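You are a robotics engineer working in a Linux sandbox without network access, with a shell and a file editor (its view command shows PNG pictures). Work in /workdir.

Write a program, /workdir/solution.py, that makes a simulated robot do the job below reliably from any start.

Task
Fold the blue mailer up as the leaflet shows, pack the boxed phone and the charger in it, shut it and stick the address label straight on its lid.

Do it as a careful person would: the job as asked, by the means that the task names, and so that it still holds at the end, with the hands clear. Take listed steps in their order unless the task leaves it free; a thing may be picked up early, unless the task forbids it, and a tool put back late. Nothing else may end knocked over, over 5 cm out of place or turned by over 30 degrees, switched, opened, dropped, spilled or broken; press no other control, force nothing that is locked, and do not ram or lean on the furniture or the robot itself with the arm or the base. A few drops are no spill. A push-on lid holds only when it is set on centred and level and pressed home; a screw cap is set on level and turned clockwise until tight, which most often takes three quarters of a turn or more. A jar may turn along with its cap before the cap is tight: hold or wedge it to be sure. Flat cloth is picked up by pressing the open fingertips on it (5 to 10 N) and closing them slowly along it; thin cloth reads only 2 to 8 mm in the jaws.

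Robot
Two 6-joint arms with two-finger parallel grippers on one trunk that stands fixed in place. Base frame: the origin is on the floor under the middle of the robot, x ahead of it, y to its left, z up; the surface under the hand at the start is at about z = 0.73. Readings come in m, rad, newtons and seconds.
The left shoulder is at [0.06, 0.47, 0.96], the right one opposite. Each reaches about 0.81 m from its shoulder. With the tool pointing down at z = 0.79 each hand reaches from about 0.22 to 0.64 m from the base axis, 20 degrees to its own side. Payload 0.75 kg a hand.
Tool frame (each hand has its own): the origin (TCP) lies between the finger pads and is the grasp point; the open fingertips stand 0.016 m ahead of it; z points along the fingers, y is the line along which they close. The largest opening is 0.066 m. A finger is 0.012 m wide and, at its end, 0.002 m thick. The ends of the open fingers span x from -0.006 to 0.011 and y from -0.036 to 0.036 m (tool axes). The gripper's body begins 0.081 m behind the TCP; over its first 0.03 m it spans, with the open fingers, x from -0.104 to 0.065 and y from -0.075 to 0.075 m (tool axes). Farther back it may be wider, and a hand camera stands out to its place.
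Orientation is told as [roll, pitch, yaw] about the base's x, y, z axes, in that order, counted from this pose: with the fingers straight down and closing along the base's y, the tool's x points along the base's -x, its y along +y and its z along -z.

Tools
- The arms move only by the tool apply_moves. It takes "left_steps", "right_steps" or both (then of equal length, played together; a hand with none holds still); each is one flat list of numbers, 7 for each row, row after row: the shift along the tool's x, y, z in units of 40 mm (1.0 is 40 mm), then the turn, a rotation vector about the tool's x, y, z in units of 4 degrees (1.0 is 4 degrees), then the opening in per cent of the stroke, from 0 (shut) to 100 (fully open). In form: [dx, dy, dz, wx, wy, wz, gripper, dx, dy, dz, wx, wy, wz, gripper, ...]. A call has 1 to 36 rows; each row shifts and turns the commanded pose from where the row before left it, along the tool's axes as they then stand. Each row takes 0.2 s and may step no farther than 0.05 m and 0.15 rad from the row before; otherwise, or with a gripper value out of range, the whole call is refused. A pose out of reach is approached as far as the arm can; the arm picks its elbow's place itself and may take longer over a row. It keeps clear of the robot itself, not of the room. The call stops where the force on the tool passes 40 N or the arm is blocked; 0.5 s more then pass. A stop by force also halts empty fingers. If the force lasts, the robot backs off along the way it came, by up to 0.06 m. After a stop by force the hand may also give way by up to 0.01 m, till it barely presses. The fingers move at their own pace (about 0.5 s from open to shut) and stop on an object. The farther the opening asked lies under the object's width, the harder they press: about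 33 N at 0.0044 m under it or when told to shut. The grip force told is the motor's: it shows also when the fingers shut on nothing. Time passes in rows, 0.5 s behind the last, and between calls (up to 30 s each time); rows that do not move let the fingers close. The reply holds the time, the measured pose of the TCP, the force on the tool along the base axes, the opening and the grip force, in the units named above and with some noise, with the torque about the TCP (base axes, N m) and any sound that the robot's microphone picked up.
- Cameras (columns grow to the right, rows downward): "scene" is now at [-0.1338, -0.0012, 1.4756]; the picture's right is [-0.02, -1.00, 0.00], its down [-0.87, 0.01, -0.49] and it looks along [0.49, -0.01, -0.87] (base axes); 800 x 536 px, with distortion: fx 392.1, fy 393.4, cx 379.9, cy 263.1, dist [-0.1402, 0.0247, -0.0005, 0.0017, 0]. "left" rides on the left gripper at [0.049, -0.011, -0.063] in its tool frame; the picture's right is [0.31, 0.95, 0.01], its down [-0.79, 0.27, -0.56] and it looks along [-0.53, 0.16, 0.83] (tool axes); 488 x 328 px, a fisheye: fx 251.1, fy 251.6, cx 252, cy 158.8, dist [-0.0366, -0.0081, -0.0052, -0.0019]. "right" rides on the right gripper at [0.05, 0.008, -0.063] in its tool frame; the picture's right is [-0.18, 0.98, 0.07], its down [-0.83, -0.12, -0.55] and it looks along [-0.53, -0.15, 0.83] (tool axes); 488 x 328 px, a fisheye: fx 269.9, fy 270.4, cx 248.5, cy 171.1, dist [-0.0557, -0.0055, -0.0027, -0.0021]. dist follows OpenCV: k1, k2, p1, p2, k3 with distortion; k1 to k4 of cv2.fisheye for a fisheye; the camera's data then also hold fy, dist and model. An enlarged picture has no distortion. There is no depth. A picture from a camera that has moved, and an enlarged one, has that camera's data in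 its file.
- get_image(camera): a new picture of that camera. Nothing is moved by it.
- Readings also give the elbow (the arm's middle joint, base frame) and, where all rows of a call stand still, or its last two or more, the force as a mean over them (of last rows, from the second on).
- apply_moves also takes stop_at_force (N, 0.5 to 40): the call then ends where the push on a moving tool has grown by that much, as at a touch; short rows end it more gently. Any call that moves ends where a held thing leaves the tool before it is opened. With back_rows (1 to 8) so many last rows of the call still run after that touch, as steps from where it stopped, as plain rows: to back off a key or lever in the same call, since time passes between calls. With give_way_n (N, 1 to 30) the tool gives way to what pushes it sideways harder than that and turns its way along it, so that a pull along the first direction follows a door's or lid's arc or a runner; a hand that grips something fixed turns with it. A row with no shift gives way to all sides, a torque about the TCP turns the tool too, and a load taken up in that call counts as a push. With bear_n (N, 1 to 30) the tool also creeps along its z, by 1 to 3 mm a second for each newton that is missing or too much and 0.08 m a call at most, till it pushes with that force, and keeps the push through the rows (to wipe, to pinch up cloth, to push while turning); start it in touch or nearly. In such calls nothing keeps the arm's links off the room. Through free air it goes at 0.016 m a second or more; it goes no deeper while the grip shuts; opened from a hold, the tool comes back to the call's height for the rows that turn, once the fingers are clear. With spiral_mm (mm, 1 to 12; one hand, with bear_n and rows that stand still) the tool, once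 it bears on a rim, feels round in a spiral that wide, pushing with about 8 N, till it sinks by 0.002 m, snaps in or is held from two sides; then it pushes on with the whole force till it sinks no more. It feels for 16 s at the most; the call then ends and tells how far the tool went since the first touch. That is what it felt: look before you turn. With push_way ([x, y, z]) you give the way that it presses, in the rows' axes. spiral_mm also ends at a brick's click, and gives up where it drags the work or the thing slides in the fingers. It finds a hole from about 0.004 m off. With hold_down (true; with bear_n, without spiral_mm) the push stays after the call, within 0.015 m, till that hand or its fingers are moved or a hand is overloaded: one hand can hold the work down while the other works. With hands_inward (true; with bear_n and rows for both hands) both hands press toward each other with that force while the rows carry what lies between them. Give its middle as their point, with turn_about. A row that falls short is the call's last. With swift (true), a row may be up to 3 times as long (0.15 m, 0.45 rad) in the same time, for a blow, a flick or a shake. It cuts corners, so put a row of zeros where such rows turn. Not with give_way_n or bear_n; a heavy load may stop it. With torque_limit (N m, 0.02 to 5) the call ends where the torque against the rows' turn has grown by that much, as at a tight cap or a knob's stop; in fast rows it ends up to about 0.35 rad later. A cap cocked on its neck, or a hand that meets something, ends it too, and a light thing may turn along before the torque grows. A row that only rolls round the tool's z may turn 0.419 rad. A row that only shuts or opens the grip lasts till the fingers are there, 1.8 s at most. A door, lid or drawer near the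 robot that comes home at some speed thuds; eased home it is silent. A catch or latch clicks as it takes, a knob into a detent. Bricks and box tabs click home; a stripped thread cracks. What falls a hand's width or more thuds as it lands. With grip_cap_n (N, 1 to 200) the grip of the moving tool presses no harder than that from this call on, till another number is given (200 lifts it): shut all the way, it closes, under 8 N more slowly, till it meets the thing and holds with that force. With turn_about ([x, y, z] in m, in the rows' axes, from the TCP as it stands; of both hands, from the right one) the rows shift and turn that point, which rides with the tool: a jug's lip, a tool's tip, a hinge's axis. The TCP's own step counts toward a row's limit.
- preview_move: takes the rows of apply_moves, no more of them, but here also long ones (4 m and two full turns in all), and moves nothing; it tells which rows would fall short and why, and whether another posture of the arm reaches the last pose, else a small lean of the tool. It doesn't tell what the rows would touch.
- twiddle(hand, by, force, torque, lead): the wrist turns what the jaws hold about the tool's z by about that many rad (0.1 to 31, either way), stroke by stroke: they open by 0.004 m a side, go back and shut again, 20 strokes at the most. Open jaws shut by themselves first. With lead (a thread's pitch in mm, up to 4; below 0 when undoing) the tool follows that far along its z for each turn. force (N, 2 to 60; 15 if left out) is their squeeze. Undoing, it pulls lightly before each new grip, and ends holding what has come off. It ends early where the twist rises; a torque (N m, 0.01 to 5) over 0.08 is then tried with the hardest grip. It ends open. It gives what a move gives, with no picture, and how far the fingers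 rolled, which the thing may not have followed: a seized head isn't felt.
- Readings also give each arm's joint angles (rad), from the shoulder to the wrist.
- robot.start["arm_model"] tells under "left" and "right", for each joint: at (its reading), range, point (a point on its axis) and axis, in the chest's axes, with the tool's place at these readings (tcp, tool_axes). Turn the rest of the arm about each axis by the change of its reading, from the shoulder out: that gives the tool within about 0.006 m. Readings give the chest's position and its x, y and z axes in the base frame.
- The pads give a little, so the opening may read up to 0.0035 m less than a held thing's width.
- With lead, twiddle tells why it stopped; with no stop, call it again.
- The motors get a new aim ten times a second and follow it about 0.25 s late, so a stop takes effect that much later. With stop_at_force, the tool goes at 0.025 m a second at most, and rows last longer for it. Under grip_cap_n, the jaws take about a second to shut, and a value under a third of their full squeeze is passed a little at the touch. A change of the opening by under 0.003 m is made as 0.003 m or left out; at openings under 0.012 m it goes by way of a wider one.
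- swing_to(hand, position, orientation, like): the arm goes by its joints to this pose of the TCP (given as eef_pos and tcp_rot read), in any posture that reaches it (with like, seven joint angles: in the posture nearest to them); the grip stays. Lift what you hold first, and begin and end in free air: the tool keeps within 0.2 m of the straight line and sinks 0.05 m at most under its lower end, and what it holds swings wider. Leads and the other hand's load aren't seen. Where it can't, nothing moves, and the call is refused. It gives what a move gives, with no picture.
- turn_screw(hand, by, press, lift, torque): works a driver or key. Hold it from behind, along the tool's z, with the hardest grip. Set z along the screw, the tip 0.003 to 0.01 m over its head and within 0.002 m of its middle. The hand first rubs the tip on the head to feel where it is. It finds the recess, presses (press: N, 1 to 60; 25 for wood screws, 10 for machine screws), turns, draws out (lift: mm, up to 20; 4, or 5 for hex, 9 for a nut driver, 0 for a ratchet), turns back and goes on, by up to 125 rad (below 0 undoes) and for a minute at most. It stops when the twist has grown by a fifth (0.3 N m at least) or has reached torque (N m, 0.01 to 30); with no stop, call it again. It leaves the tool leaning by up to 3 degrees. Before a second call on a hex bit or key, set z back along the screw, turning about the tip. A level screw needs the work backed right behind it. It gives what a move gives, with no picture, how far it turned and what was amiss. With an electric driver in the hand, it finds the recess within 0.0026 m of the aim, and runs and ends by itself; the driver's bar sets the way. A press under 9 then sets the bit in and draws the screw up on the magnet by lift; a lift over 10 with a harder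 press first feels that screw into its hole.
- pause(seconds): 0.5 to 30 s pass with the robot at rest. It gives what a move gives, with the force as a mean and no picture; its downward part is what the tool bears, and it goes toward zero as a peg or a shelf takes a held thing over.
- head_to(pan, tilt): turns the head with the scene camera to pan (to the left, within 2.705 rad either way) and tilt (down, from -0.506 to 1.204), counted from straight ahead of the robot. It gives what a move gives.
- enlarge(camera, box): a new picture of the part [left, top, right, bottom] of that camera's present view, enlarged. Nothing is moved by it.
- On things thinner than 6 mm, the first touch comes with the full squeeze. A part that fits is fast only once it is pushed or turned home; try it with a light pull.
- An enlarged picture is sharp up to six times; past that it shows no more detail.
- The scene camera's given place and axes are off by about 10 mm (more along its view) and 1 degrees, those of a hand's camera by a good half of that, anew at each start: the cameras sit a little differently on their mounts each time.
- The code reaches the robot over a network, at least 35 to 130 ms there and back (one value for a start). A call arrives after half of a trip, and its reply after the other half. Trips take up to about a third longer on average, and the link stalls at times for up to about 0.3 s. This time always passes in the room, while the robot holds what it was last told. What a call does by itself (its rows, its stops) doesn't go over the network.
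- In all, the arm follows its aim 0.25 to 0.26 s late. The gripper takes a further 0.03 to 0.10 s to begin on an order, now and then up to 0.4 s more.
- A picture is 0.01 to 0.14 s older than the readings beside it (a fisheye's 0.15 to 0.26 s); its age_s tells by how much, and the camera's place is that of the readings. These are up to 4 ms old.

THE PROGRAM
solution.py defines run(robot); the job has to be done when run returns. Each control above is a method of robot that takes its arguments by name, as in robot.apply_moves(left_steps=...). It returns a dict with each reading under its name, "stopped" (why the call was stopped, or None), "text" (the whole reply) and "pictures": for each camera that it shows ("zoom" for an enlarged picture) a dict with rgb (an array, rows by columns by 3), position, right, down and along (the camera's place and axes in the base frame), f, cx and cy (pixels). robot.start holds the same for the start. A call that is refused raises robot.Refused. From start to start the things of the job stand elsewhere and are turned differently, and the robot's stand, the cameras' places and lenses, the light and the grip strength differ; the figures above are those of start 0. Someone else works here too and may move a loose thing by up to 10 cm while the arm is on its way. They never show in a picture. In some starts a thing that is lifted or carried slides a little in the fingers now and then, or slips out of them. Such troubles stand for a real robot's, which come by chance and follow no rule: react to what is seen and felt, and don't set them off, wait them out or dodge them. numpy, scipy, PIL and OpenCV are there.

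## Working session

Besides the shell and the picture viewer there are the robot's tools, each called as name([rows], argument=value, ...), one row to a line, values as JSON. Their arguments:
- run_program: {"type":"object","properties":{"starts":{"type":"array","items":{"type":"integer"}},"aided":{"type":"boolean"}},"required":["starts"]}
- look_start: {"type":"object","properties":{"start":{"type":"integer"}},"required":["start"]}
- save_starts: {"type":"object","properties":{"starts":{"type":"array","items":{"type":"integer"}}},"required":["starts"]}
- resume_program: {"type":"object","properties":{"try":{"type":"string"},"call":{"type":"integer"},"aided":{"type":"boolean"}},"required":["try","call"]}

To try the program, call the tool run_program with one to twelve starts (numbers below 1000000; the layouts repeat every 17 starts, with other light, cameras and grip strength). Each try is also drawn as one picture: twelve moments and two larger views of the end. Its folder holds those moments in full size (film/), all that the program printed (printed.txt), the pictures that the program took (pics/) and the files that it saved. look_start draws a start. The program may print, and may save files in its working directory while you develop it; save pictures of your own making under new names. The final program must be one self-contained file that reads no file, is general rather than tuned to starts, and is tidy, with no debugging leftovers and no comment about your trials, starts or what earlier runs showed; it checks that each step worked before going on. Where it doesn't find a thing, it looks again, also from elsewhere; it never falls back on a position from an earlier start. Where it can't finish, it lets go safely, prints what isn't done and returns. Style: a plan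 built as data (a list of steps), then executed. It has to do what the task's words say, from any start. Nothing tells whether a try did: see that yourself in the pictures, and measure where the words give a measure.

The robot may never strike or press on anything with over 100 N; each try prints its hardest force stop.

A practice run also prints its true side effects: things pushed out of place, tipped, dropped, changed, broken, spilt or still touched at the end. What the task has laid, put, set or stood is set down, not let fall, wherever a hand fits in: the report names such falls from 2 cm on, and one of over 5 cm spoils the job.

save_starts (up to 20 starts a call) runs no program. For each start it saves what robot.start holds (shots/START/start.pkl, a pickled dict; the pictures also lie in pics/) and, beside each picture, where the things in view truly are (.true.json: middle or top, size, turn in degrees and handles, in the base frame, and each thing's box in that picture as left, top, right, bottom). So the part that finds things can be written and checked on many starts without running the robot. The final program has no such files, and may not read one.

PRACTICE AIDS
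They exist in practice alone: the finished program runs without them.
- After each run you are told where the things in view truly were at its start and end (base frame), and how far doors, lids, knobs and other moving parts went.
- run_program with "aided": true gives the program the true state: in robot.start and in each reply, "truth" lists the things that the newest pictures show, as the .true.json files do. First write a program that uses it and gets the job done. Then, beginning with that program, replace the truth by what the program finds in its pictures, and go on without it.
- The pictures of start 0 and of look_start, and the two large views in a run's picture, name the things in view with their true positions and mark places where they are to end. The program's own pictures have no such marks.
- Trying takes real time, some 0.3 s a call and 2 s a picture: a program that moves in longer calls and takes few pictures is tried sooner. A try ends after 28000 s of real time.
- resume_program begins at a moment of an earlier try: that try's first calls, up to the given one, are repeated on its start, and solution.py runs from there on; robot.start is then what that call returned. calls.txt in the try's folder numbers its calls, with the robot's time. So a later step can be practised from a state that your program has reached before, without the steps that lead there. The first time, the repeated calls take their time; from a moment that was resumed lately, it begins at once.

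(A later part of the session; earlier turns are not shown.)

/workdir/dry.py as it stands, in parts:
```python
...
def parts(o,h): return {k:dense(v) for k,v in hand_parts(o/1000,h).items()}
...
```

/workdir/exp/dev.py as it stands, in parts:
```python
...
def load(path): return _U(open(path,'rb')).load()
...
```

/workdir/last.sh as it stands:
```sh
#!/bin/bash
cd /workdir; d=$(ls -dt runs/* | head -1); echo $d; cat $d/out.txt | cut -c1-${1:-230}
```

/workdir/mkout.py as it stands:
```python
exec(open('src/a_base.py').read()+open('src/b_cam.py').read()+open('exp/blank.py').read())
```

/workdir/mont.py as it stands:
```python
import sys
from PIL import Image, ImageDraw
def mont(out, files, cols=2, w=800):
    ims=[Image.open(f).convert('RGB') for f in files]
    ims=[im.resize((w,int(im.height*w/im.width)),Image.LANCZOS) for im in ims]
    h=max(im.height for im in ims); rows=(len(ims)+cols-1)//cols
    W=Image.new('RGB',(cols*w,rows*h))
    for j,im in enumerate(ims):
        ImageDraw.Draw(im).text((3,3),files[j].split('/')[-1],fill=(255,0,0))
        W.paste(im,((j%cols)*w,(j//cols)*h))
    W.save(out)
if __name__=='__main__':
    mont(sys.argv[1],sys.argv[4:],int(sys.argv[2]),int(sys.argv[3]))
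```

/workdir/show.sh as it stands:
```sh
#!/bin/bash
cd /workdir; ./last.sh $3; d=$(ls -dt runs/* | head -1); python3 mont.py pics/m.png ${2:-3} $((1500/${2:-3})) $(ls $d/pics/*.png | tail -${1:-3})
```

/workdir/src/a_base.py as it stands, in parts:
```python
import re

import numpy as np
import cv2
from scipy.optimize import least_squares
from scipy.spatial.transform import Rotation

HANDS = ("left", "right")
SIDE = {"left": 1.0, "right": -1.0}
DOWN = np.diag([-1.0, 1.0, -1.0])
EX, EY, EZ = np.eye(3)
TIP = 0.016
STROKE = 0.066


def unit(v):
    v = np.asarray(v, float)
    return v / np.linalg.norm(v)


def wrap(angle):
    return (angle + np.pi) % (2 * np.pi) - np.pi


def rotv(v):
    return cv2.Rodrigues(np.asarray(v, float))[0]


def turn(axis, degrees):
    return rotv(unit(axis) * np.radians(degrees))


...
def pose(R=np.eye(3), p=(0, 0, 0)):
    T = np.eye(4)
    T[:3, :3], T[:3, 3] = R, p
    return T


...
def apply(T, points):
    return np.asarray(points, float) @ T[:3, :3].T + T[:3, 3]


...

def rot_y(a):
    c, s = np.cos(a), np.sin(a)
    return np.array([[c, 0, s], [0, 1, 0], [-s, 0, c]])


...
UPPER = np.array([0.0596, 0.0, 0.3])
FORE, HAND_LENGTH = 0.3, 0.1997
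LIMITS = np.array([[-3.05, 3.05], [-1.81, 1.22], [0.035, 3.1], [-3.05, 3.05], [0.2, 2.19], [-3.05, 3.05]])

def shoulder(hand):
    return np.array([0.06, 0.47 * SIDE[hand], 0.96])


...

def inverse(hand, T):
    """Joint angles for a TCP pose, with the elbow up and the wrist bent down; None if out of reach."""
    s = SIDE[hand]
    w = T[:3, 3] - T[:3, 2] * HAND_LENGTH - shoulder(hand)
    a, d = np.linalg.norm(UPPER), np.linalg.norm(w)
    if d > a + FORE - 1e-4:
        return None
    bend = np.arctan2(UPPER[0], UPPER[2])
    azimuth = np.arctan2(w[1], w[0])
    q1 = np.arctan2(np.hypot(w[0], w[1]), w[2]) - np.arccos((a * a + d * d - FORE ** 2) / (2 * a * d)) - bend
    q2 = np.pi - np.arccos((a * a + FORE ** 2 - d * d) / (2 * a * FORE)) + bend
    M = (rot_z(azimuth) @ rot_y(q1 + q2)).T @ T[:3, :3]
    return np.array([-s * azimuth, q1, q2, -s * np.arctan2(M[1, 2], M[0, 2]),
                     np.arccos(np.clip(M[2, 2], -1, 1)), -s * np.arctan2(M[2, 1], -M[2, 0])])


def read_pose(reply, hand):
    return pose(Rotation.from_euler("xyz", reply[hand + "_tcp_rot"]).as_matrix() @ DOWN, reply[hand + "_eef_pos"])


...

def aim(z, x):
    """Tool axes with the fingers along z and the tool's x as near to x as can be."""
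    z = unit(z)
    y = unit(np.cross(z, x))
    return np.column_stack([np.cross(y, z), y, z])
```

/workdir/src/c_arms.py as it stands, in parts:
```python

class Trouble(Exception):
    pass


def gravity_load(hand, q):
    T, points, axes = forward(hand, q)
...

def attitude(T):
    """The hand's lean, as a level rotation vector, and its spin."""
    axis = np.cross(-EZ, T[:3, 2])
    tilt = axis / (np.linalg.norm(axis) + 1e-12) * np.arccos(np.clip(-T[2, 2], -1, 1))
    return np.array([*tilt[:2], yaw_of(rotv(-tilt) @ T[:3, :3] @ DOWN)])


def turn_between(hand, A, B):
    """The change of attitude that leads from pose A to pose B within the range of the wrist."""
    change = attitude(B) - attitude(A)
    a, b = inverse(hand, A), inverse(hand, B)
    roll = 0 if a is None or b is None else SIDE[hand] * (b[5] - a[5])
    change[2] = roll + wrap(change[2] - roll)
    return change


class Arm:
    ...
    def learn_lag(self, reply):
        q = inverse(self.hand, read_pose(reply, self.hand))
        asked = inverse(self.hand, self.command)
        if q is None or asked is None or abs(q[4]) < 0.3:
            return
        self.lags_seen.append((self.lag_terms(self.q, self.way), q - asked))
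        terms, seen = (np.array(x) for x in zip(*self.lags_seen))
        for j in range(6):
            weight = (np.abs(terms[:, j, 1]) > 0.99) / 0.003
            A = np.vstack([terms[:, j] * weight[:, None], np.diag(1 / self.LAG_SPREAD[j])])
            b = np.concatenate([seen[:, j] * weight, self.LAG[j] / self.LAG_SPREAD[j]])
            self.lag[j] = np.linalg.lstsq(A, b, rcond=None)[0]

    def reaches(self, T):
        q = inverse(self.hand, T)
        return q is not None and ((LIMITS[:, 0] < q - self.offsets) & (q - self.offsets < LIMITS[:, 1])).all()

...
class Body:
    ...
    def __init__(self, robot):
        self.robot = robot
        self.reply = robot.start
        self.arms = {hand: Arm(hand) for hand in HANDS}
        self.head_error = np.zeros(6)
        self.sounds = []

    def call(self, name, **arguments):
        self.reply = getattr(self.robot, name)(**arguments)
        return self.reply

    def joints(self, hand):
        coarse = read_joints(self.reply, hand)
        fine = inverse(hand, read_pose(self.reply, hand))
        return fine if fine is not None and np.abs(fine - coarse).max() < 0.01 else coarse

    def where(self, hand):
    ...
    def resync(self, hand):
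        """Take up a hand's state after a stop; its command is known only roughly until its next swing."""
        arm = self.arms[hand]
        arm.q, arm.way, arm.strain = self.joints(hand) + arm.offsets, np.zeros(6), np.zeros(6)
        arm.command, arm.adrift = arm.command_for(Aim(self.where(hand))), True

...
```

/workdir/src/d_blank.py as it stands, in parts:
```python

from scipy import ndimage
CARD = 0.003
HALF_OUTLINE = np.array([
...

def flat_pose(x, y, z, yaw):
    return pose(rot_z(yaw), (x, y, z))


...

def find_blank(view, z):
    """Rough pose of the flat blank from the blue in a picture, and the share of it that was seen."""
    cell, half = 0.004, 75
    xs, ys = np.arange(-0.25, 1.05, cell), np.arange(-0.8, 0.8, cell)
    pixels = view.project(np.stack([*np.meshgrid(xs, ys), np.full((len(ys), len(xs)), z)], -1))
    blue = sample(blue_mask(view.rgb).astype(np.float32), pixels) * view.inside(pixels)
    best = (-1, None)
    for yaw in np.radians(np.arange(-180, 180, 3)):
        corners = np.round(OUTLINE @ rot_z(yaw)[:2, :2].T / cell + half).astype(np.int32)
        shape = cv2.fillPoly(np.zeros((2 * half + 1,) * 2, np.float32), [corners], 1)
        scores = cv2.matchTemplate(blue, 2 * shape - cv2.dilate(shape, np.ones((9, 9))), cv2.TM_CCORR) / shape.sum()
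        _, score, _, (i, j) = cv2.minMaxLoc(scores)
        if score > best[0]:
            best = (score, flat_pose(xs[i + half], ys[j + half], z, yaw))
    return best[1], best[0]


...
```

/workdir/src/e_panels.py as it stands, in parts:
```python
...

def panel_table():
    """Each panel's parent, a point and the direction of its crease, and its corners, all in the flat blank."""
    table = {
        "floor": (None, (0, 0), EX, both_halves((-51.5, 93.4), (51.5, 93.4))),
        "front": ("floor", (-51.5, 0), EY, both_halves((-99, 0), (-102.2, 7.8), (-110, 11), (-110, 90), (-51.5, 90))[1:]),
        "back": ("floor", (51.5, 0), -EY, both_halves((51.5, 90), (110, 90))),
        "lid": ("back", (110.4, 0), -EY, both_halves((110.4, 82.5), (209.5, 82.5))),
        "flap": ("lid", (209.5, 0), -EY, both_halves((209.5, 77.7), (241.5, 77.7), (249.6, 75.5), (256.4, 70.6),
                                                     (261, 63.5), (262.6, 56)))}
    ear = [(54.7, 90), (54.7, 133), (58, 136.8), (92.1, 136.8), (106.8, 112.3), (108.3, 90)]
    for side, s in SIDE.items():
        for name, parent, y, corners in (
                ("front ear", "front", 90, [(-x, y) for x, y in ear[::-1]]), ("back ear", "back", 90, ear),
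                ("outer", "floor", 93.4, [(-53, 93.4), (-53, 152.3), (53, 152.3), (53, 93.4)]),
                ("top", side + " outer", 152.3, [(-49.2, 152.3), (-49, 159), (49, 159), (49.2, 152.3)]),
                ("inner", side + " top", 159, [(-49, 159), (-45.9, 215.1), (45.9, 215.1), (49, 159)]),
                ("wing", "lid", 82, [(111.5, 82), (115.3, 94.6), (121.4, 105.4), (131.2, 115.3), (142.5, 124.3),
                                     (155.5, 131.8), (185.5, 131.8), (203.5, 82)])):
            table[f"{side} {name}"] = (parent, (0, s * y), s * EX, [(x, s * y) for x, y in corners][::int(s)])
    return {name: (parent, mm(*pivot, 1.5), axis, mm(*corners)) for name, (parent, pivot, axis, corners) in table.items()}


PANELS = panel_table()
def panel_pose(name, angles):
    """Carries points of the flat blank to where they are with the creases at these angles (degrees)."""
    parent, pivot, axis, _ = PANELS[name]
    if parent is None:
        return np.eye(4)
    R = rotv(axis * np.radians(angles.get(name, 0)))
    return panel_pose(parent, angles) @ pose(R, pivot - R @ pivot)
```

resume_program(try="052_start8", call=405, aided=true)

```text
start 8: the program ran to its end; ended at 894 s after 31 calls; force stops 0; side effects: none; picture: runs/053_start8/film.png
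truly, at the start (base frame, m): blue mailer middle [0.338, 0.002, 0.728], turned -83.0 degrees; boxed phone middle [0.522, 0.42, 0.735], turned -39.0 degrees; blue mailer inside top [0.342, 0.002, 0.73], turned -83.0 degrees; charger middle [0.52, 0.267, 0.736], turned -76.0 degrees; address label middle [0.505, -0.302, 0.802], turned -90.0 degrees; blue mailer left inner wall middle [0.315, 0.188, 0.728], turned to -0.0 degrees (shut 90.0, open 0.0); blue mailer left wall top middle [0.319, 0.156, 0.728], turned to -0.0 degrees (shut 90.0, open 0.0); blue mailer left outer wall middle [0.323, 0.124, 0.728], turned to -0.0 degrees (shut 90.0, open 0.0); blue mailer left back ear middle [0.403, 0.123, 0.728], turned to 0.0 degrees (shut 90.0, open 0.0); blue mailer left lid wing middle [0.484, 0.124, 0.728], turned to 0.0 degrees (shut 90.0, open 0.0); blue mailer left front ear middle [0.245, 0.103, 0.728], turned to -0.0 degrees (shut 90.0, open 0.0); blue mailer back wall middle [0.418, 0.012, 0.728], turned to -0.0 degrees (shut 90.0, open 0.0); blue mailer right front ear middle [0.273, -0.12, 0.728], turned to -0.0 degrees (shut 90.0, open 0.0); blue mailer front wall middle [0.258, -0.008, 0.728], turned to 0.0 degrees (shut 90.0, open 0.0); blue mailer right outer wall middle [0.353, -0.12, 0.728], turned to -0.0 degrees (shut 90.0, open 0.0); blue mailer lid middle [0.497, 0.021, 0.728], turned to -0.0 degrees (shut 90.0, open 0.0)
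truly, at the end (base frame, m): address label middle [0.373, 0.013, 0.787], turned -89.0 degrees; blue mailer right wall top middle [0.374, -0.058, 0.787], turned to 93.9 degrees (shut 90.0, open 0.0); blue mailer right front ear middle [0.345, -0.058, 0.757], turned to 89.4 degrees (shut 90.0, open 0.0); blue mailer right outer wall middle [0.374, -0.061, 0.758], turned to 89.6 degrees (shut 90.0, open 0.0); blue mailer right lid wing middle [0.376, -0.048, 0.764], turned to 94.0 degrees (shut 90.0, open 0.0); blue mailer right inner wall middle [0.374, -0.054, 0.758], turned to 85.4 degrees (shut 90.0, open 0.0); blue mailer left wall top middle [0.375, 0.122, 0.787], turned to 92.3 degrees (shut 90.0, open 0.0); blue mailer lid middle [0.375, 0.032, 0.785], turned to 91.5 degrees (shut 90.0, open 0.0); blue mailer front wall middle [0.323, 0.032, 0.758], turned to 89.3 degrees (shut 90.0, open 0.0); blue mailer tuck flap middle [0.326, 0.032, 0.757], turned to 88.1 degrees (shut 90.0, open 0.0); blue mailer left outer wall middle [0.375, 0.126, 0.758], turned to 89.5 degrees (shut 90.0, open 0.0); blue mailer left lid wing middle [0.376, 0.114, 0.764], turned to 91.1 degrees (shut 90.0, open 0.0); blue mailer left inner wall middle [0.375, 0.119, 0.758], turned to 87.0 degrees (shut 90.0, open 0.0); blue mailer back wall middle [0.426, 0.032, 0.758], turned to 91.1 degrees (shut 90.0, open 0.0); small grey plug middle [0.434, 0.488, 0.731], turned -40.0 degrees; label feeder middle [0.55, -0.302, 0.764], turned -90.0 degrees
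truly, parts that move: blue mailer left inner wall turns from 90 (shut) to 0 (open) degrees: -0 at the start, -0 to 87 on the way, 87 at the end; blue mailer left wall top turns from 90 (shut) to 0 (open) degrees: -0 at the start, -0 to 92.3 on the way, 92.3 at the end; blue mailer left outer wall turns from 90 (shut) to 0 (open) degrees: -0 at the start, -0 to 89.5 on the way, 89.5 at the end; blue mailer left back ear turns from 90 (shut) to 0 (open) degrees: 0 at the start, 0 to 0 on the way, 0 at the end; blue mailer left lid wing turns from 90 (shut) to 0 (open) degrees: 0 at the start, 0 to 91.1 on the way, 91.1 at the end; blue mailer left front ear turns from 90 (shut) to 0 (open) degrees: -0 at the start, -0 to -0 on the way, -0 at the end; blue mailer back wall turns from 90 (shut) to 0 (open) degrees: -0 at the start, -0 to 91.3 on the way, 91.1 at the end; blue mailer right front ear turns from 90 (shut) to 0 (open) degrees: -0 at the start, -0 to 90 on the way, 89.4 at the end
```

```bash
cd /workdir && ./show.sh 10 4 150
```

```text
runs/053_start8
#406 over [-29 -39 108] e[ 1.1 -1.9 -2.9] F[-1 -3  3] q5 0.9 g0.0 91 [0.374, 0.033, 0.728] y0 t0
      label [ -0.5 -22.6  98. ] -89.0 22 [0.056, 0.076, 0.0] [0.81, 0.84] None
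#407 30 [-31 -37  88] e[-0.7 -0.4 -2.6] F[-1 -2  3] q5 0.9 g0.0 91 [0.374, 0.033, 0.728] y0 t0
      label [ -2.5 -20.6  78. ] -89.0 23 [0.056, 0.076, 0.0] [0.79, 0.82] None
#408 24 [-30 -37  82] e[-0.1 -0.  -2.7] F[-1 -1  3] q5 0.9 g0.0 80 [0.374, 0.033, 0.728] y0 t0
      label [ -1.5 -18.6  76. ] -90.0 14 [0.056, 0.076, 0.0] [0.791, 0.814] None
#410 18 [-30 -37  79] e[-0.4  0.2  0.2] F[-2 -3  4] q5 0.9 g0.0 82 [0.374, 0.033, 0.728] y0 t0
      label [ -1.5 -18.6  74. ] -90.0 12 [0.056, 0.076, 0.0] [0.791, 0.811] None
#411 12 [-30 -37  72] e[-0.1  0.2 -0.8] F[-2 -3  5] q5 1.0 g0.0 86 [0.374, 0.033, 0.728] y0 t0
      label [ -1.5 -17.6  70. ] -90.0 8 [0.056, 0.076, 0.0] [0.79, 0.804] None
#414 pin [-30 -37  71] e[ 0.3  0.2 -1.2] F[-1 -1  2] q5 1.0 g0.0 90 [0.374, 0.033, 0.728] y0 t0
      label [ -0.5 -17.6  69. ] -89.0 14 [0.056, 0.076, 0.0] [0.788, 0.803] None
#416 open [-29 -35  74] e[0.9 1.7 1.6] F[-1 -2  6] q5 1.0 g9.4 91 [0.374, 0.033, 0.728] y0 t0
      label [ -0.5 -17.6  68. ] -90.0 11 [0.056, 0.076, 0.0] [0.786, 0.804] None
#419 ('off', 4) [-31 -40  74] e[0.6 0.5 1.1] F[ 2  3 -3] q5 1.0 g9.7 91 
      label [ -0.5 -18.6  67. ] -90.0 8 [0.056, 0.076, 0.0] [0.787, 0.801] [0.55, -0.302, 0.764]
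#420 ('off', 8) [-33 -43  73] e[0.8 1.  0.6] F[ 1  4 -3] q5 1.0 g9.7 91 
      label [ -1.5 -18.6  65. ] -90.0 7 [0.056, 0.076, 0.0] [0.786, 0.798] [0.55, -0.302, 0.764]
#422 ('off', 14) [-35 -50  72] e[ 1.2 -0.3 -0.6] F[ 1  2 -3] q5 1.0 g10.1 91 
      label [ -1.5 -18.6  60. ] -89.0 3 [0.056, 0.076, 0.0] [0.785, 0.789] [0.55, -0.302, 0.764]
#423 ('off', 30) [-42 -64  71] e[ 0.8 -0.  -1.5] F[ 1  3 -5] q5 1.0 g10.1 91 
      label [ -1.5 -18.6  60. ] -89.0 3 [0.056, 0.076, 0.0] [0.785, 0.789] [0.55, -0.302, 0.764]
CHECKPOINT laid call 426 t 869.8
#427 free [ -43 -117  128] e[ 1.  -1.2 -2.3] F[ 0  0 -2] q5 0.5 g10.1 91 [0.374, 0.033, 0.728] y0 t0
      label [ -1.5 -18.6  60. ] -89.0 2 [0.056, 0.076, 0.0] [0.785, 0.789] [0.55, -0.302, 0.764]
#429 (0, 18) [ -43 -117  128] e[ 1.1 -1.3 -2.3] F[-1  1 -2] q5 0.5 g10.1 91 [0.374, 0.033, 0.728] y0 t0
      label [ -1.5 -18.6  60. ] -89.0 2 [0.056, 0.076, 0.0] [0.785, 0.789] [0.55, -0.302, 0.764]
#430 (0, 58) [ -43 -117  128] e[ 1.1 -1.3 -2.3] F[-1 -1 -2] q5 0.5 g10.1 91 [0.374, 0.034, 0.728] y0 t0
      label [ -1.5 -18.6  60. ] -89.0 3 [0.056, 0.076, 0.0] [0.785, 0.789] [0.55, -0.302, 0.764]
#431 (-20, 18) [ -43 -117  128] e[ 1.  -1.5 -2.2] F[ 0  0 -2] q5 0.5 g10.1 91 [0.375, 0.032, 0.728] y0 t0
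      label [ -0.5 -19.6  60. ] -89.0 3 [0.056, 0.076, 0.0] [0.785, 0.789] [0.55, -0.302, 0.764]
#432 (-20, 58) [ -43 -117  128] e[ 1.  -1.5 -2.2] F[ 0  1 -2] q5 0.5 g10.1 92 [0.375, 0.032, 0.728] y0 t0
      label [ -0.5 -20.6  60. ] -89.0 3 [0.056, 0.076, 0.0] [0.785, 0.789] [0.55, -0.302, 0.764]
#433 (20, 18) [ -43 -117  128] e[ 1.  -1.5 -2.2] F[-1  0 -2] q5 0.5 g10.1 92 [0.375, 0.032, 0.728] y0 t0
      label [ -0.5 -20.6  60. ] -89.0 3 [0.056, 0.076, 0.0] [0.785, 0.789] [0.55, -0.302, 0.764]
#434 (20, 58) [ -43 -117  128] e[ 1.  -1.5 -2.2] F[ 0  0 -4] q5 0.5 g10.1 92 [0.375, 0.032, 0.728] y0 t0
      label [ -0.5 -20.6  60. ] -89.0 3 [0.056, 0.076, 0.0] [0.785, 0.789] [0.55, -0.302, 0.764]
#436 end [ -43 -117  128] e[ 1.  -1.4 -2.2] F[-1  1 -3] q5 0.5 g10.1 92 [0.375, 0.032, 0.728] y0 t0
      label [ -0.5 -20.6  60. ] -89.0 3 [0.056, 0.076, 0.0] [0.785, 0.789] None
```

View /workdir/pics/m.png

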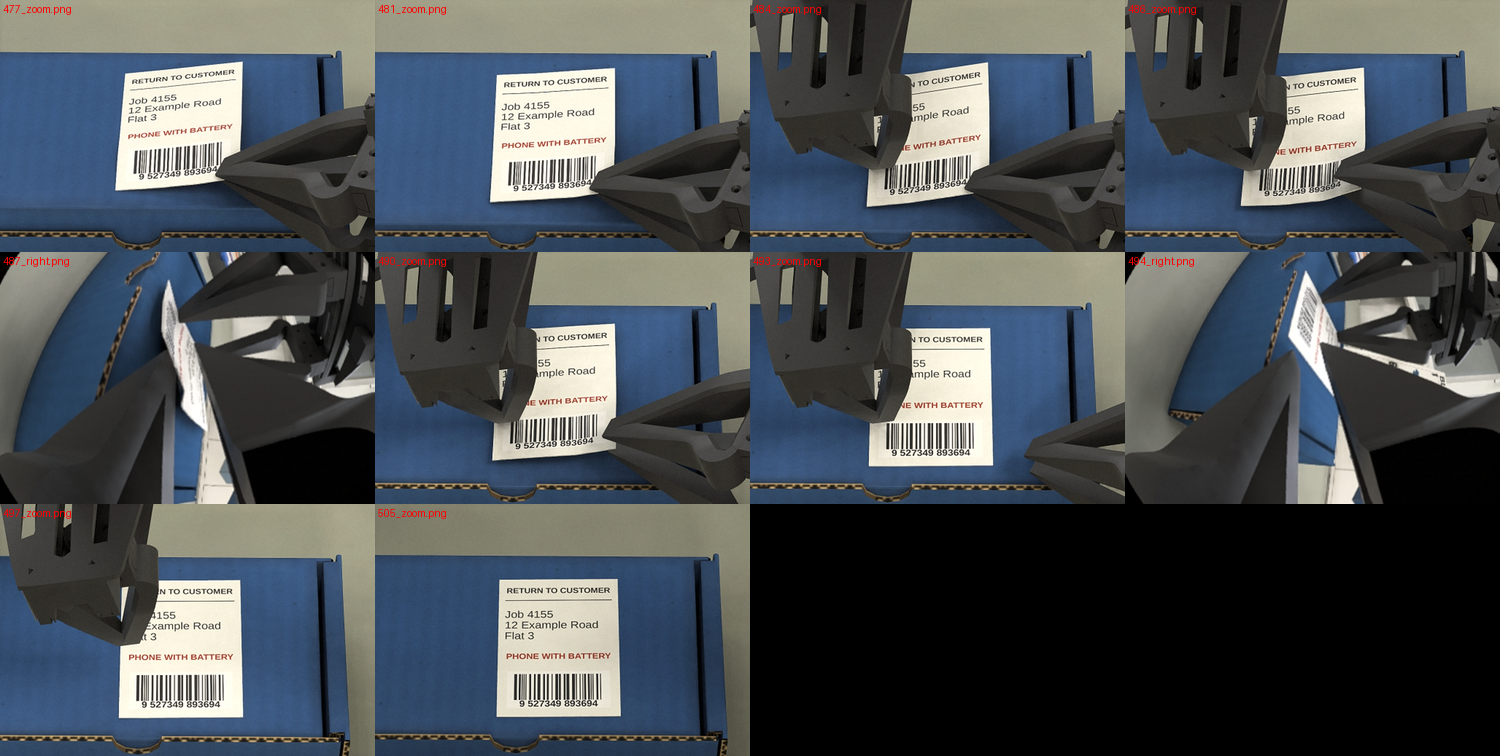

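```bash
cd /workdir; cut -c1-125 runs/036_start8/out.txt | grep -E "168|free|145|prop|parked|light|slid|hard" ; cut -c1-135 runs/046_start8/out.txt | head -36; python3 -c "
import json,cv2
print(json.load(open('runs/053_start8/pics/505_zoom.json')), cv2.imread('runs/053_start8/pics/505_zoom.png').shape)"
```

```text
#110 parked [ -18 -190  131] e[1.3 0.4 0.5] F[ 3  3 -2] q5 0.9 g0.0 81/4 [0.371, 0.001, 0.728] y3 t0
#113 prop [ -2 -50   2] e[ 1.1 -1.7 -0.2] F[-2 -5 20] q5 0.7 g0.0 74/4 [0.371, 0.001, 0.728] y3 t0
#119 145 [43 66 46] e[0.8 1.  2.2] F[-3  5  2] q5 0.7 g0.0 138/85/68 [0.371, 0.001, 0.728] y3 t0
#120 168 [55 59 41] e[1.2 1.6 2.1] F[-3  7  2] q5 0.7 g0.0 156/85/64 [0.371, 0.001, 0.728] y3 t0
#123 free [ 18 110  92] e[1.7 1.4 0.7] F[ 3 -5 -2] q5 0.6 g7.9 90/85/64 [0.371, 0.001, 0.728] y3 t0
#132 145 [-23  70  39] e[-2.5 -0.4  1.2] F[-2  5  2] q5 0.6 g0.0 142/90/65 [0.371, 0.002, 0.728] y3 t0
#133 168 [-36  59  39] e[-3.2 -0.2  0.9] F[-2  5  3] q5 0.7 g0.0 171/89/65 [0.371, 0.002, 0.728] y3 t0
#135 free [-21 113  83] e[1.5 0.4 1.4] F[ 3 -4 -3] q5 0.6 g0.0 98/89/64 [0.371, 0.002, 0.728] y3 t0
#141 parked [-20 192 131] e[-0.7  1.   1.3] F[ 3 -3 -1] q5 0.8 g0.0 64/3 [0.37, 0.002, 0.728] y3 t0
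#144 prop [-3 51  3] e[0.2 2.9 1.2] F[-3  5 20] q5 0.6 g0.0 65/2 [0.37, 0.002, 0.728] y3 t0
#145 at [  80 -128   31] e[ 0.7 -0.7  1.1] F[-4 -4  3] q5 0.6 g63.0 -1/85/65 [0.37, 0.002, 0.728] y3 t0
#150 145 [ 45 -64  45] e[2.4 0.3 1. ] F[-3 -5  2] q5 0.7 g0.0 146/85/69 [0.369, 0.002, 0.728] y3 t0
#151 168 [ 57 -58  40] e[ 3.3 -1.   1.1] F[-4 -6  2] q5 0.6 g0.0 161/85/62 [0.369, 0.002, 0.728] y3 t0
#154 free [  16 -107   90] e[-0.1  1.  -0.6] F[ 4  3 -1] q5 0.6 g7.9 93/85/63 [0.369, 0.002, 0.728] y3 t0
#163 145 [-23 -69  38] e[-3.2  1.8  0.2] F[-3 -6  1] q5 0.6 g0.0 145/90/64 [0.369, 0.002, 0.728] y3 t0
#164 168 [-35 -58  38] e[-2.6  1.4  0.2] F[-2 -4  2] q5 0.7 g0.0 168/90/64 [0.369, 0.002, 0.728] y3 t0
#166 free [ -23 -111   80] e[-1.2  1.4 -1.4] F[ 3  4 -2] q5 0.6 g0.0 97/90/64 [0.369, 0.002, 0.728] y3 t0
#171 light [ 12 -88  22] e[1.  1.9 0.3] F[-2 -2  1] q5 0.6 g2.5 90/64/92/92 [0.369, 0.002, 0.728] y3 t0
#172 slid [  8 -89   3] e[-4.   0.9 -3. ] F[-7 -2 12] q5 0.6 g2.9 90/90/90/89 [0.37, 0.003, 0.728] y4 t0
#173 hard [  9 -88   3] e[-3.5  1.1 -3.1] F[-7 -2 12] q5 0.6 g1.8 90/90/90/89 [0.371, 0.004, 0.728] y4 t0
   TEXT 226 heard: click
#226 ('roll', -9) [90.4, 79.5, 100.9, 89.9] [-6.  90.3 21.1] [ 0.  6. 21.] 0.0094 33.0 0 [('heard', 'click')]
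#227 ('roll', 0) [89.7, 79.6, 100.8, 89.5] [-6.1 89.8 20.3] [ 3. -4. 20.] 0.0083 32.7 0 []
#228 ('roll', -10) [90.4, 83.0, 97.5, 89.9] [-6.  90.7 19.9] [-3.  9. 21.] 0.0101 32.6 0 []
#229 ('roll', 0) [89.6, 83.1, 97.3, 89.4] [-6.1 90.1 19. ] [ 4. -7. 17.] 0.0083 33.1 1 []
#231 open [89.6, 82.2, 97.0, 89.4] [-6.2 90.4 20. ] [-1.  1. -2.] 0.0245 0.1 0 []
#235 seated [89.5, 93.5, 85.8, 89.4] [-9.1 85.9 82.2] [-0.  1. -3.] 0.0 23.7 0 []
#246 tipped [  0 -90  -2] e[-0.   3.6 -2. ] F[-4 10  2] q5 1.7 g8.3 30/1/0/89/90 [0.36, 0.024, 0.776] y1 t30
#249 creased [ -23 -164   71] e[-0.7  1.1 -0.8] F[ 3  3 -3] q5 0.6 g0.0 6/1/0/90/89 [0.36, 0.037, 0.728] y1 t0
CHECKPOINT creased call 249 t 544.4
#251 on [ -19 -218    0] e[-1.3 -5.3 -3.1] F[ -4 -13   3] q5 0.4 g0.0 5/0/0/?/?/90 [0.36, 0.037, 0.728] y1 t0
#252 (16, 38, 18) [ -19 -193   50] e[-0.9  1.6  1.6] F[ 0 -4 -1] q5 0.6 g0.0 10/25/20/90/?/90 [0.36, 0.037, 0.728] y1 t0
#253 (32, 50, 18) [ -19 -158   78] e[-0.8  3.2  2.7] F[ 1 -2 -1] q5 0.7 g0.0 26/39/21/90/?/90 [0.36, 0.037, 0.728] y1 t0
#254 (72, 48, 18) [-20 -84  98] e[-1.7  4.6  2.2] F[-3 -5  1] q5 0.8 g0.0 69/42/18/90/?/90 [0.36, 0.037, 0.728] y1 t0
#256 45 [-19 -62  93] e[-3.7  1.3 -1.9] F[-3 -6  1] q5 0.8 g0.0 84/41/17/90/?/90 [0.36, 0.037, 0.728] y1 t0
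#257 65 [-18 -51  83] e[-3.2  2.3 -0.2] F[ 0 -1  3] q5 0.5 g59.8 90/46/18/90/90/90 [0.36, 0.037, 0.728] y1 t0
#258 75 [-16 -50  72] e[-2.4 -0.4 -3.6] F[-3 -4  4] q5 0.5 g49.7 90/58/19/90/90/90 [0.36, 0.037, 0.728] y1 t0
#260 90 [-16 -47  59] e[-2.6 -0.1 -5.1] F[-2 -3  2] q5 0.5 g50.0 90/75/19/90/90/90 [0.36, 0.037, 0.728] y1 t0
#261 120 [-15 -50  39] e[-3.6  1.5 -3.1] F[-3 -5  3] q5 0.8 g44.3 90/99/20/90/90/90 [0.36, 0.037, 0.728] y1 t0
#262 160 [-10 -70  30] e[-0.8  2.   6. ] F[-2 -4  9] q5 0.8 g22.7 90/99/56/90/90/90 [0.361, 0.038, 0.728] y1 t0
#264 175 [ -9 -77  29] e[-0.6  5.1  8. ] F[ 0 -1  7] q5 0.8 g18.4 89/95/66/90/90/90 [0.362, 0.039, 0.728] y1 t0
#266 low [ -8 -82  18] e[-1.1  7.6  6.7] F[-2  2  9] q5 0.8 g25.2 89/98/62/90/89 [0.362, 0.039, 0.728] y1 t0
#267 hard [ -6 -88  19] e[0.8 2.  7. ] F[ 0 -1  0] q5 0.8 g8.3 90/70/111/90/89 [0.363, 0.039, 0.728] y1 t0
   TEXT 268 heard: click
#268 ('roll', -9) [90.4, 80.8, 99.6, 89.9] [ -5.9 -88.7  18.2] [-1. -8. 22.] 0.0097 32.6 0 [('heard', 'click')]
#269 ('roll', 0) [89.7, 80.9, 99.5, 89.5] [ -5.5 -88.   17.5] [ 4.  4. 20.] 0.0083 33.0 0 []
#270 ('roll', -10) [90.4, 90.6, 89.9, 89.9] [ -6.  -89.2  16.4] [-3. -8. 21.] 0.0108 32.6 0 []
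#271 ('roll', 0) [89.6, 90.6, 89.9, 89.4] [ -5.8 -88.2  15.8] [ 3.  5. 18.] 0.0083 33.1 0 []
#273 open [89.5, 89.7, 89.6, 89.4] [ -7.2 -88.1  16.6] [ 2.  1. -3.] 0.0245 0.1 0 []
#277 seated [89.5, 94.1, 85.2, 89.4] [-10.8 -85.3  77.3] [-1. -1. -3.] 0.0 24.3 0 []
#280 side  L tip[-9.  88.8 21.6] e[1.9 2.6 2. ] F[-1  1 18] R tip[ -26.1 -171.3  150. ] e[-0.8  0.2 -0.1] F[-2 -2 -1] FW 89 BW 90 LID 2
CHECKPOINT sides call 280 t 586.5
#283 pinch [ 54 -57 192] e[ 2. -1. -1.] F[-2 -3  3] q5 1.2 g1.8 -1/1/90 [0.362, 0.039, 0.729] y1 t0
#284 -20 [ 97 -56 185] e[ 0.6 -0.2  0.7] F[-5 -5  3] q5 1.2 g1.8 -15/-1/87 [0.363, 0.039, 0.729] y1 t0
#285 -40 [138 -56 163] e[ 1.5 -0.2  1.8] F[-7 -4  4] q5 1.2 g1.8 -34/-2/86 [0.363, 0.039, 0.729] y1 t0
#286 -60 [167 -57 131] e[ 0.7 -1.   4.5] F[-5 -5  4] q5 1.2 g1.8 -53/-3/86 [0.363, 0.039, 0.728] y1 t0
{'position': [-0.1255, 0.0001, 1.484], 'right': [0.0013, -1.0, 0.0], 'down': [-0.8134, -0.0011, -0.5818], 'along': [0.5818, 0.0008, -0.8134], 'f': 3867.7, 'cx': 473.2, 'cy': 277.1, 'age_s': 0.028} (538, 800, 3)
```

```bash
cd /workdir && mkdir -p old && cp -r src old/src1 && cp exp/dev.py dry.py old/ && python3 - <<'E'
import re
s=open('src/a_base.py').read()
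s=s.replace('''import re

import numpy as np
import cv2
from scipy.optimize import least_squares
from scipy.spatial.transform import Rotation
''','''"""Fold the blue mailer, pack the boxed phone and the charger in it, shut it and stick the label on its lid.

Poses are 4 x 4 matrices in metres. Places on the mailer are written in millimetres and degrees in its own frame:
the origin is under the middle of its floor, X points to the lid, Y to the left and Z up.
"""
import copy
import re
from collections import namedtuple
from itertools import product

import cv2
import numpy as np
from scipy import ndimage
from scipy.optimize import least_squares
from scipy.spatial.transform import Rotation
''')
s=s.replace('''SIDE = {"left": 1.0, "right": -1.0}
''','''SIDE = {"left": 1.0, "right": -1.0}
OTHER = {"left": "right", "right": "left"}
''')
s=s.replace('''STROKE = 0.066

''','''STROKE = 0.066


class Trouble(Exception):
    """A step can't go on as planned."""


# Geometry

def mm(*values):
    return np.array(values, float) / 1000

''')
a=s.index('def rot_y'); b=s.index('UPPER =')
s=s[:a]+'''def about(axis, angle):
    """The rotation about a unit axis, for one angle (rad) or an array of them."""
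    K, angle = np.cross(np.eye(3), axis), np.asarray(angle)[..., None, None]
    return np.eye(3) + np.sin(angle) * K + (1 - np.cos(angle)) * (K @ K)


def rot_y(angle):
    return about(EY, angle)


def rot_z(angle):
    return about(EZ, angle)


def flat_pose(x, y, z, yaw):
    return pose(rot_z(yaw), (x, y, z))


def yaw_of(T):
    return np.arctan2(T[1, 0], T[0, 0])


def lean(azimuth, tilt, spin):
    """Tool axes of a hand that leans by tilt toward azimuth; spin is where its camera's side points when upright."""
    a = np.radians(azimuth)
    return turn((-np.sin(a), np.cos(a), 0), tilt) @ turn(EZ, spin + 180) @ DOWN


def tilted(back, out, spin):
    return lean(np.degrees(np.arctan2(out, back)), np.hypot(back, out), spin)


def attitude(T):
    """The hand's lean, as a level rotation vector, and its spin."""
    axis = np.cross(-EZ, T[:3, 2])
    tilt = axis / (np.linalg.norm(axis) + 1e-12) * np.arccos(np.clip(-T[2, 2], -1, 1))
    return np.array([*tilt[:2], yaw_of(rotv(-tilt) @ T[:3, :3] @ DOWN)])


def span(start, end, step):
    """Evenly spaced values from start to end, no farther apart than step."""
    return np.linspace(start, end, 2 + int(abs(end - start) / step))


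# The arms

'''+s[b:]
a=s.index('def inverse'); b=s.index('def read_pose')
s=s[:a]+'''def inverse(hand, T):
    """Joint angles for one or many TCP poses; a pose out of reach gives a straight elbow."""
    s = SIDE[hand]
    x, y, z = np.moveaxis(T[..., :3, 3] - T[..., :3, 2] * HAND_LENGTH - shoulder(hand), -1, 0)
    a, bend = np.linalg.norm(UPPER), np.arctan2(UPPER[0], UPPER[2])
    d = np.clip(np.sqrt(x * x + y * y + z * z), 0.02, a + FORE - 1e-6)
    azimuth = np.arctan2(y, x)
    q1 = np.arctan2(np.hypot(x, y), z) - np.arccos((a * a + d * d - FORE ** 2) / (2 * a * d)) - bend
    q2 = np.pi - np.arccos((a * a + FORE ** 2 - d * d) / (2 * a * FORE)) + bend
    M = rot_y(-q1 - q2) @ rot_z(-azimuth) @ T[..., :3, :3]
    return np.stack([-s * azimuth, q1, q2, -s * np.arctan2(M[..., 1, 2], M[..., 0, 2]),
                     np.arccos(np.clip(M[..., 2, 2], -1, 1)), -s * np.arctan2(M[..., 2, 1], -M[..., 2, 0])], -1)


'''+s[b:]
s=s[:s.index('\n\ndef aim(')]
s=s.replace('[0.035, 3.1]','[0.3, 3.1]')
s+='''

def cuboid(xs, ys, zs):
    return mm(*product(xs, ys, zs))


def hand_parts(hand, opening):
    """The corners of the fingers, rail, cameras and motor, in the tool's frame."""
    y = 500 * opening
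    finger = np.stack([cuboid((-28, 28), (y, y + 22), (-44,)), cuboid((-4, 8), (y, y + 2), (16,))], 1).reshape(8, 3)
    root = cuboid((-28, 28), (y, y + 22), (-81, -44))
    return np.array([finger, finger * [1, -1, 1], root, root * [1, -1, 1], cuboid((-24, 24), (-75, 75), (-105, -81)),
                     cuboid((38, 70), (-30 * SIDE[hand], 0), (-86, -58)), cuboid((-104, -35), (-22, 22), (-125, -85)),
                     cuboid((-33, 33), (-35, 35), (-220, -81))])


def wireframe(parts, count=9):
    """Points along the edges of solids that are given by their eight corners."""
    a, b = np.array([(i, i | bit) for i in range(8) for bit in (1, 2, 4) if not i & bit]).T
    return np.linspace(parts[..., a, :], parts[..., b, :], count).reshape(-1, 3)
'''
open('src/a_base.py','w').write(s)

s=open('src/c_arms.py').read()
s=s.replace('''class Trouble(Exception):
    pass


''','')
a=s.index('def attitude'); b=s.index('def turn_between'); s=s[:a]+s[b:]
s=s.replace('''    a, b = inverse(hand, A), inverse(hand, B)
    roll = 0 if a is None or b is None else SIDE[hand] * (b[5] - a[5])
''','''    roll = SIDE[hand] * (inverse(hand, B)[5] - inverse(hand, A)[5])
''')
s=s.replace("if q is None or asked is None or abs(q[4]) < 0.3:","if q[4] < 0.3:")
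s=s.replace('''        q = inverse(self.hand, T)
        return q is not None and ((LIMITS[:, 0] < q - self.offsets) & (q - self.offsets < LIMITS[:, 1])).all()''','''        q = inverse(self.hand, T) - self.offsets
        return ((LIMITS[:, 0] < q) & (q < LIMITS[:, 1])).all()''')
s=s.replace("fine if fine is not None and np.abs","fine if np.abs")
s=s.replace('''        self.sounds = []
''','''        self.clicks = 0
''').replace('''        self.reply = getattr(self.robot, name)(**arguments)
''','''        try:
            self.reply = getattr(self.robot, name)(**arguments)
        except self.robot.Refused as refusal:
            for hand in HANDS:
                self.resync(hand)
            raise Trouble(str(refusal)) from refusal
        self.clicks += "click" in (self.reply.get("heard") or "")
''')
open('src/c_arms.py','w').write(s)
s=open('src/d_blank.py').read()
s=s.replace('from scipy import ndimage\n','# The flat blank, which also serves to calibrate the arms and cameras\n\n')
a=s.index('def flat_pose'); b=s.index('def find_blank'); s=s[:a]+s[b:]
open('src/d_blank.py','w').write(s)
s=open('src/e_panels.py').read()
a=s.index('def mm'); b=s.index('def panel_table'); s=s[:a]+'# The mailer as panels on creases\n\n'+s[b:]
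s+='''

def slab(name, angles):
    """The corners of a panel's outer and inner face."""
    corners = PANELS[name][3]
    return apply(panel_pose(name, angles), [np.column_stack([corners, [z] * len(corners)]) for z in (0, CARD)])


def spot(panel, angles, point):
    """Where a point of the flat blank lies now (mm), and the normal of its panel's inner face."""
    T = panel_pose(panel, angles)
    return 1000 * apply(T, mm(*point)), T[:3, 2]


FINGER = np.array([(2 + x * (6 + 0.36 * up), y * (2 + 0.33 * up), -up)
                   for up in range(0, 61, 2) for x in (-1, 0, 1) for y in (0, 1)])


def touching(panel, angles, place, axes, fingers=(-1, 1)):
    """As spot, for a fingertip over a place on a panel's outer face when the finger just touches that face."""
    points = np.vstack([FINGER * [1, f, 1] for f in fingers]) @ axes.T @ panel_pose(panel, angles)[:3, :3] + [*place, 0]
    corners = np.float32(1000 * PANELS[panel][3])
    depth = max([z for x, y, z in points if cv2.pointPolygonTest(corners, (x, y), False) > 0], default=0)
    return spot(panel, angles, (*place, -depth))
'''
open('src/e_panels.py','w').write(s)
E
mv src/b_cam.py src/c_cam.py; mv src/c_arms.py src/b_arms.py; rm src/g_job.py; sed -i '2a # The cameras\n' src/c_cam.py; head -8 src/c_cam.py; cut -c1-140 runs/027_start8/out.txt; cut -c1-140 runs/026_start8/out.txt | head -14
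```

```text
# The cameras

class View:
    """One picture with its lens; T is the camera's pose (right, down, along)."""

    def __init__(self, picture):
#72 hold [ 33 -12   3] e[1.4 0.1 0.6] F[ 5  3 29] q5 0.6 g28.1 13/36 [0.372, 0.001, 0.728] y2 t0
#74 bite [-113   46    0] e[ 0.4  4.2 -3.1] F[-2  2  1] q5 0.6 g65.9 13/36 [0.372, 0.001, 0.728] y2 t0
#75 110 [-31  44  45] e[6.6 1.9 1.7] F[-6  3  3] q5 0.5 g29.9 116/36 [0.372, 0.001, 0.728] y2 t0
#76 125 [-22  44  39] e[5.3 2.3 1.4] F[-5  1  5] q5 0.5 g29.9 129/36/1 [0.372, 0.001, 0.728] y2 t0
#77 135 [-18  45  35] e[4.1 2.9 1.5] F[-8  4  7] q5 0.5 g30.2 137/36/-3 [0.372, 0.001, 0.728] y2 t0
#78 142 [-16  45  32] e[2.5 2.9 2.9] F[-9  5 12] q5 0.5 g30.2 140/36/-10 [0.372, 0.001, 0.728] y2 t0
#79 148 [-15  45  32] e[0.9 3.  5.7] F[-13  12  18] q5 0.5 g31.0 142/36/-15 [0.373, 0.001, 0.728] y2 t0
#83 free [-49  74 103] e[ 0.6  0.5 -0.7] F[ 3 -6 -2] q5 0.6 g29.5 85/36 [0.373, 0.0, 0.728] y2 t0
CHECKPOINT fw call 87 t 182.8
#92 pinch [146 108  82] e[ 1.   0.3 -2. ] F[ 4 -2 -6] q5 0.9 g1.8 25/-1/36/85 [0.374, 0.001, 0.728] y2 t0
#93 88 [ 61 111 124] e[ 1.2  0.9 -1.7] F[ 5 -4 -7] q5 1.4 g1.8 1/5/83/85 [0.374, 0.001, 0.728] y2 t0
#96 100 [ 27 110 127] e[3.9 0.5 4.3] F[ 4 -2 -3] q5 1.4 g1.8 -4/10/?/? [0.372, 0.001, 0.731] y2 t3
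#97 115 [ -2 110 115] e[2.7 0.3 2.2] F[ 3 -2 -2] q5 1.4 g1.8 -9/11/?/? [0.371, 0.0, 0.729] y2 t1
#98 130 [-29 110  99] e[1.6 1.2 3. ] F[ 3 -2 -3] q5 1.3 g1.8 -14/10/?/85 [0.37, 0.001, 0.729] y2 t1
#99 142 [-44 110  83] e[3.  1.1 4.7] F[ 4 -1 -3] q5 1.2 g1.8 -17/12/?/85 [0.372, 0.001, 0.73] y2 t1
#100 147 [-49 110  73] e[4.3 1.4 4.3] F[2 1 6] q5 1.2 g1.8 -16/17/?/85 [0.372, 0.001, 0.728] y2 t0
#103 147 [ 57 112 125] e[ 0.4  1.8 -0.4] F[-4  2  3] q5 1.4 g1.8 -0/4/?/? [0.371, 0.001, 0.729] y3 t1
#107 up  L tip[ 33.7 220.5 111.3] e[0.4 0.9 1. ] F[-4  3  1] R tip[ -18.6 -227.6  119.5] e[-0.5  1.3 -0.5] F[ 4  4 -2] Lbe -1 Low 0 Lwt 0 Li
#107 up [ 36 220 111] e[0.4 0.9 1. ] F[-4  3  1] q5 1.0 g0.0 -0/?/?/? [0.371, 0.001, 0.728] y3 t0
CHECKPOINT up call 107 t 264.8
#109 later [ 36 220 111] e[0.5 0.8 1. ] F[-4  3  0] q5 1.0 g0.0 -0/?/?/? [0.371, 0.001, 0.728] y3 t0
#40 prised [168  75   4] e[1.7 4.3 2.1] F[-8 11 21] q5 1.2 g52.6 31/0/0 [0.323, 0.01, 0.728] y5 t0
#43 free [167  72  70] e[ 0.5  0.9 -0.2] F[ 3 -5 -3] q5 0.6 g65.9 10/0/0 [0.322, 0.007, 0.728] y4 t0
#49 under [175 123   2] e[-0.7  3.2 -0.8] F[-4  3  3] q5 0.7 g35.6 10/0/0 [0.322, 0.007, 0.728] y4 t0
#50 pinch [176 101  21] e[-0.2 -2.   1.6] F[ 2 -3  2] q5 0.8 g1.8 39/0/2 [0.321, 0.008, 0.728] y5 t0
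#51 75 [ 78 109 122] e[ 1.  -0.6 -1.2] F[-1 -3  2] q5 1.4 g1.8 -1/11/70 [0.319, 0.008, 0.728] y6 t0
#54 55 [118 112 105] e[-0.6  2.4 -1.9] F[-1  0 -3] q5 1.3 g1.8 10/3/51 [0.318, 0.011, 0.729] y6 t0
#57 half  L tip[ 57.6 188.9 110.1] e[0.6 1.5 0.1] F[-3  4  0] R tip[ -35.5 -230.4  120.2] e[-0.3  1.8  0.2] F[ 3  2 -2] Lfe 1 Lbe 0 Low 1 Lw
#63 dragged  L tip[-17.7 171.8 111.3] e[-0.1  0.1  1.8] F[ 3 -3 -2] R tip[ -29.9 -170.7  110.2] e[0.5 1.2 0.7] F[ 3  2 -1] Lfe 1 Lbe 0 Low 0
CHECKPOINT fwd call 63 t 128.0
#67 prised [-51  41   3] e[-3.6  0.8  0.8] F[-8  7 18] q5 1.3 g55.4 37/36 [0.368, 0.001, 0.728] y2 t0
#70 free [-48  40  70] e[-0.2  0.3  0.3] F[ 2 -6 -3] q5 0.8 g65.9 13/36 [0.372, 0.001, 0.728] y2 t0
CHECKPOINT fp call 70 t 142.0
#72 hold [ 16 -15   3] e[ 1.5 -0.3  0.6] F[ 4  2 24] q5 0.5 g38.9 13/36 [0.372, 0.001, 0.728] y2 t0
#74 bite [-112   43    1] e[ 1.1  3.2 -1.5] F[-2  3  1] q5 0.6 g65.9 13/36 [0.372, 0.0, 0.728] y2 t0
```

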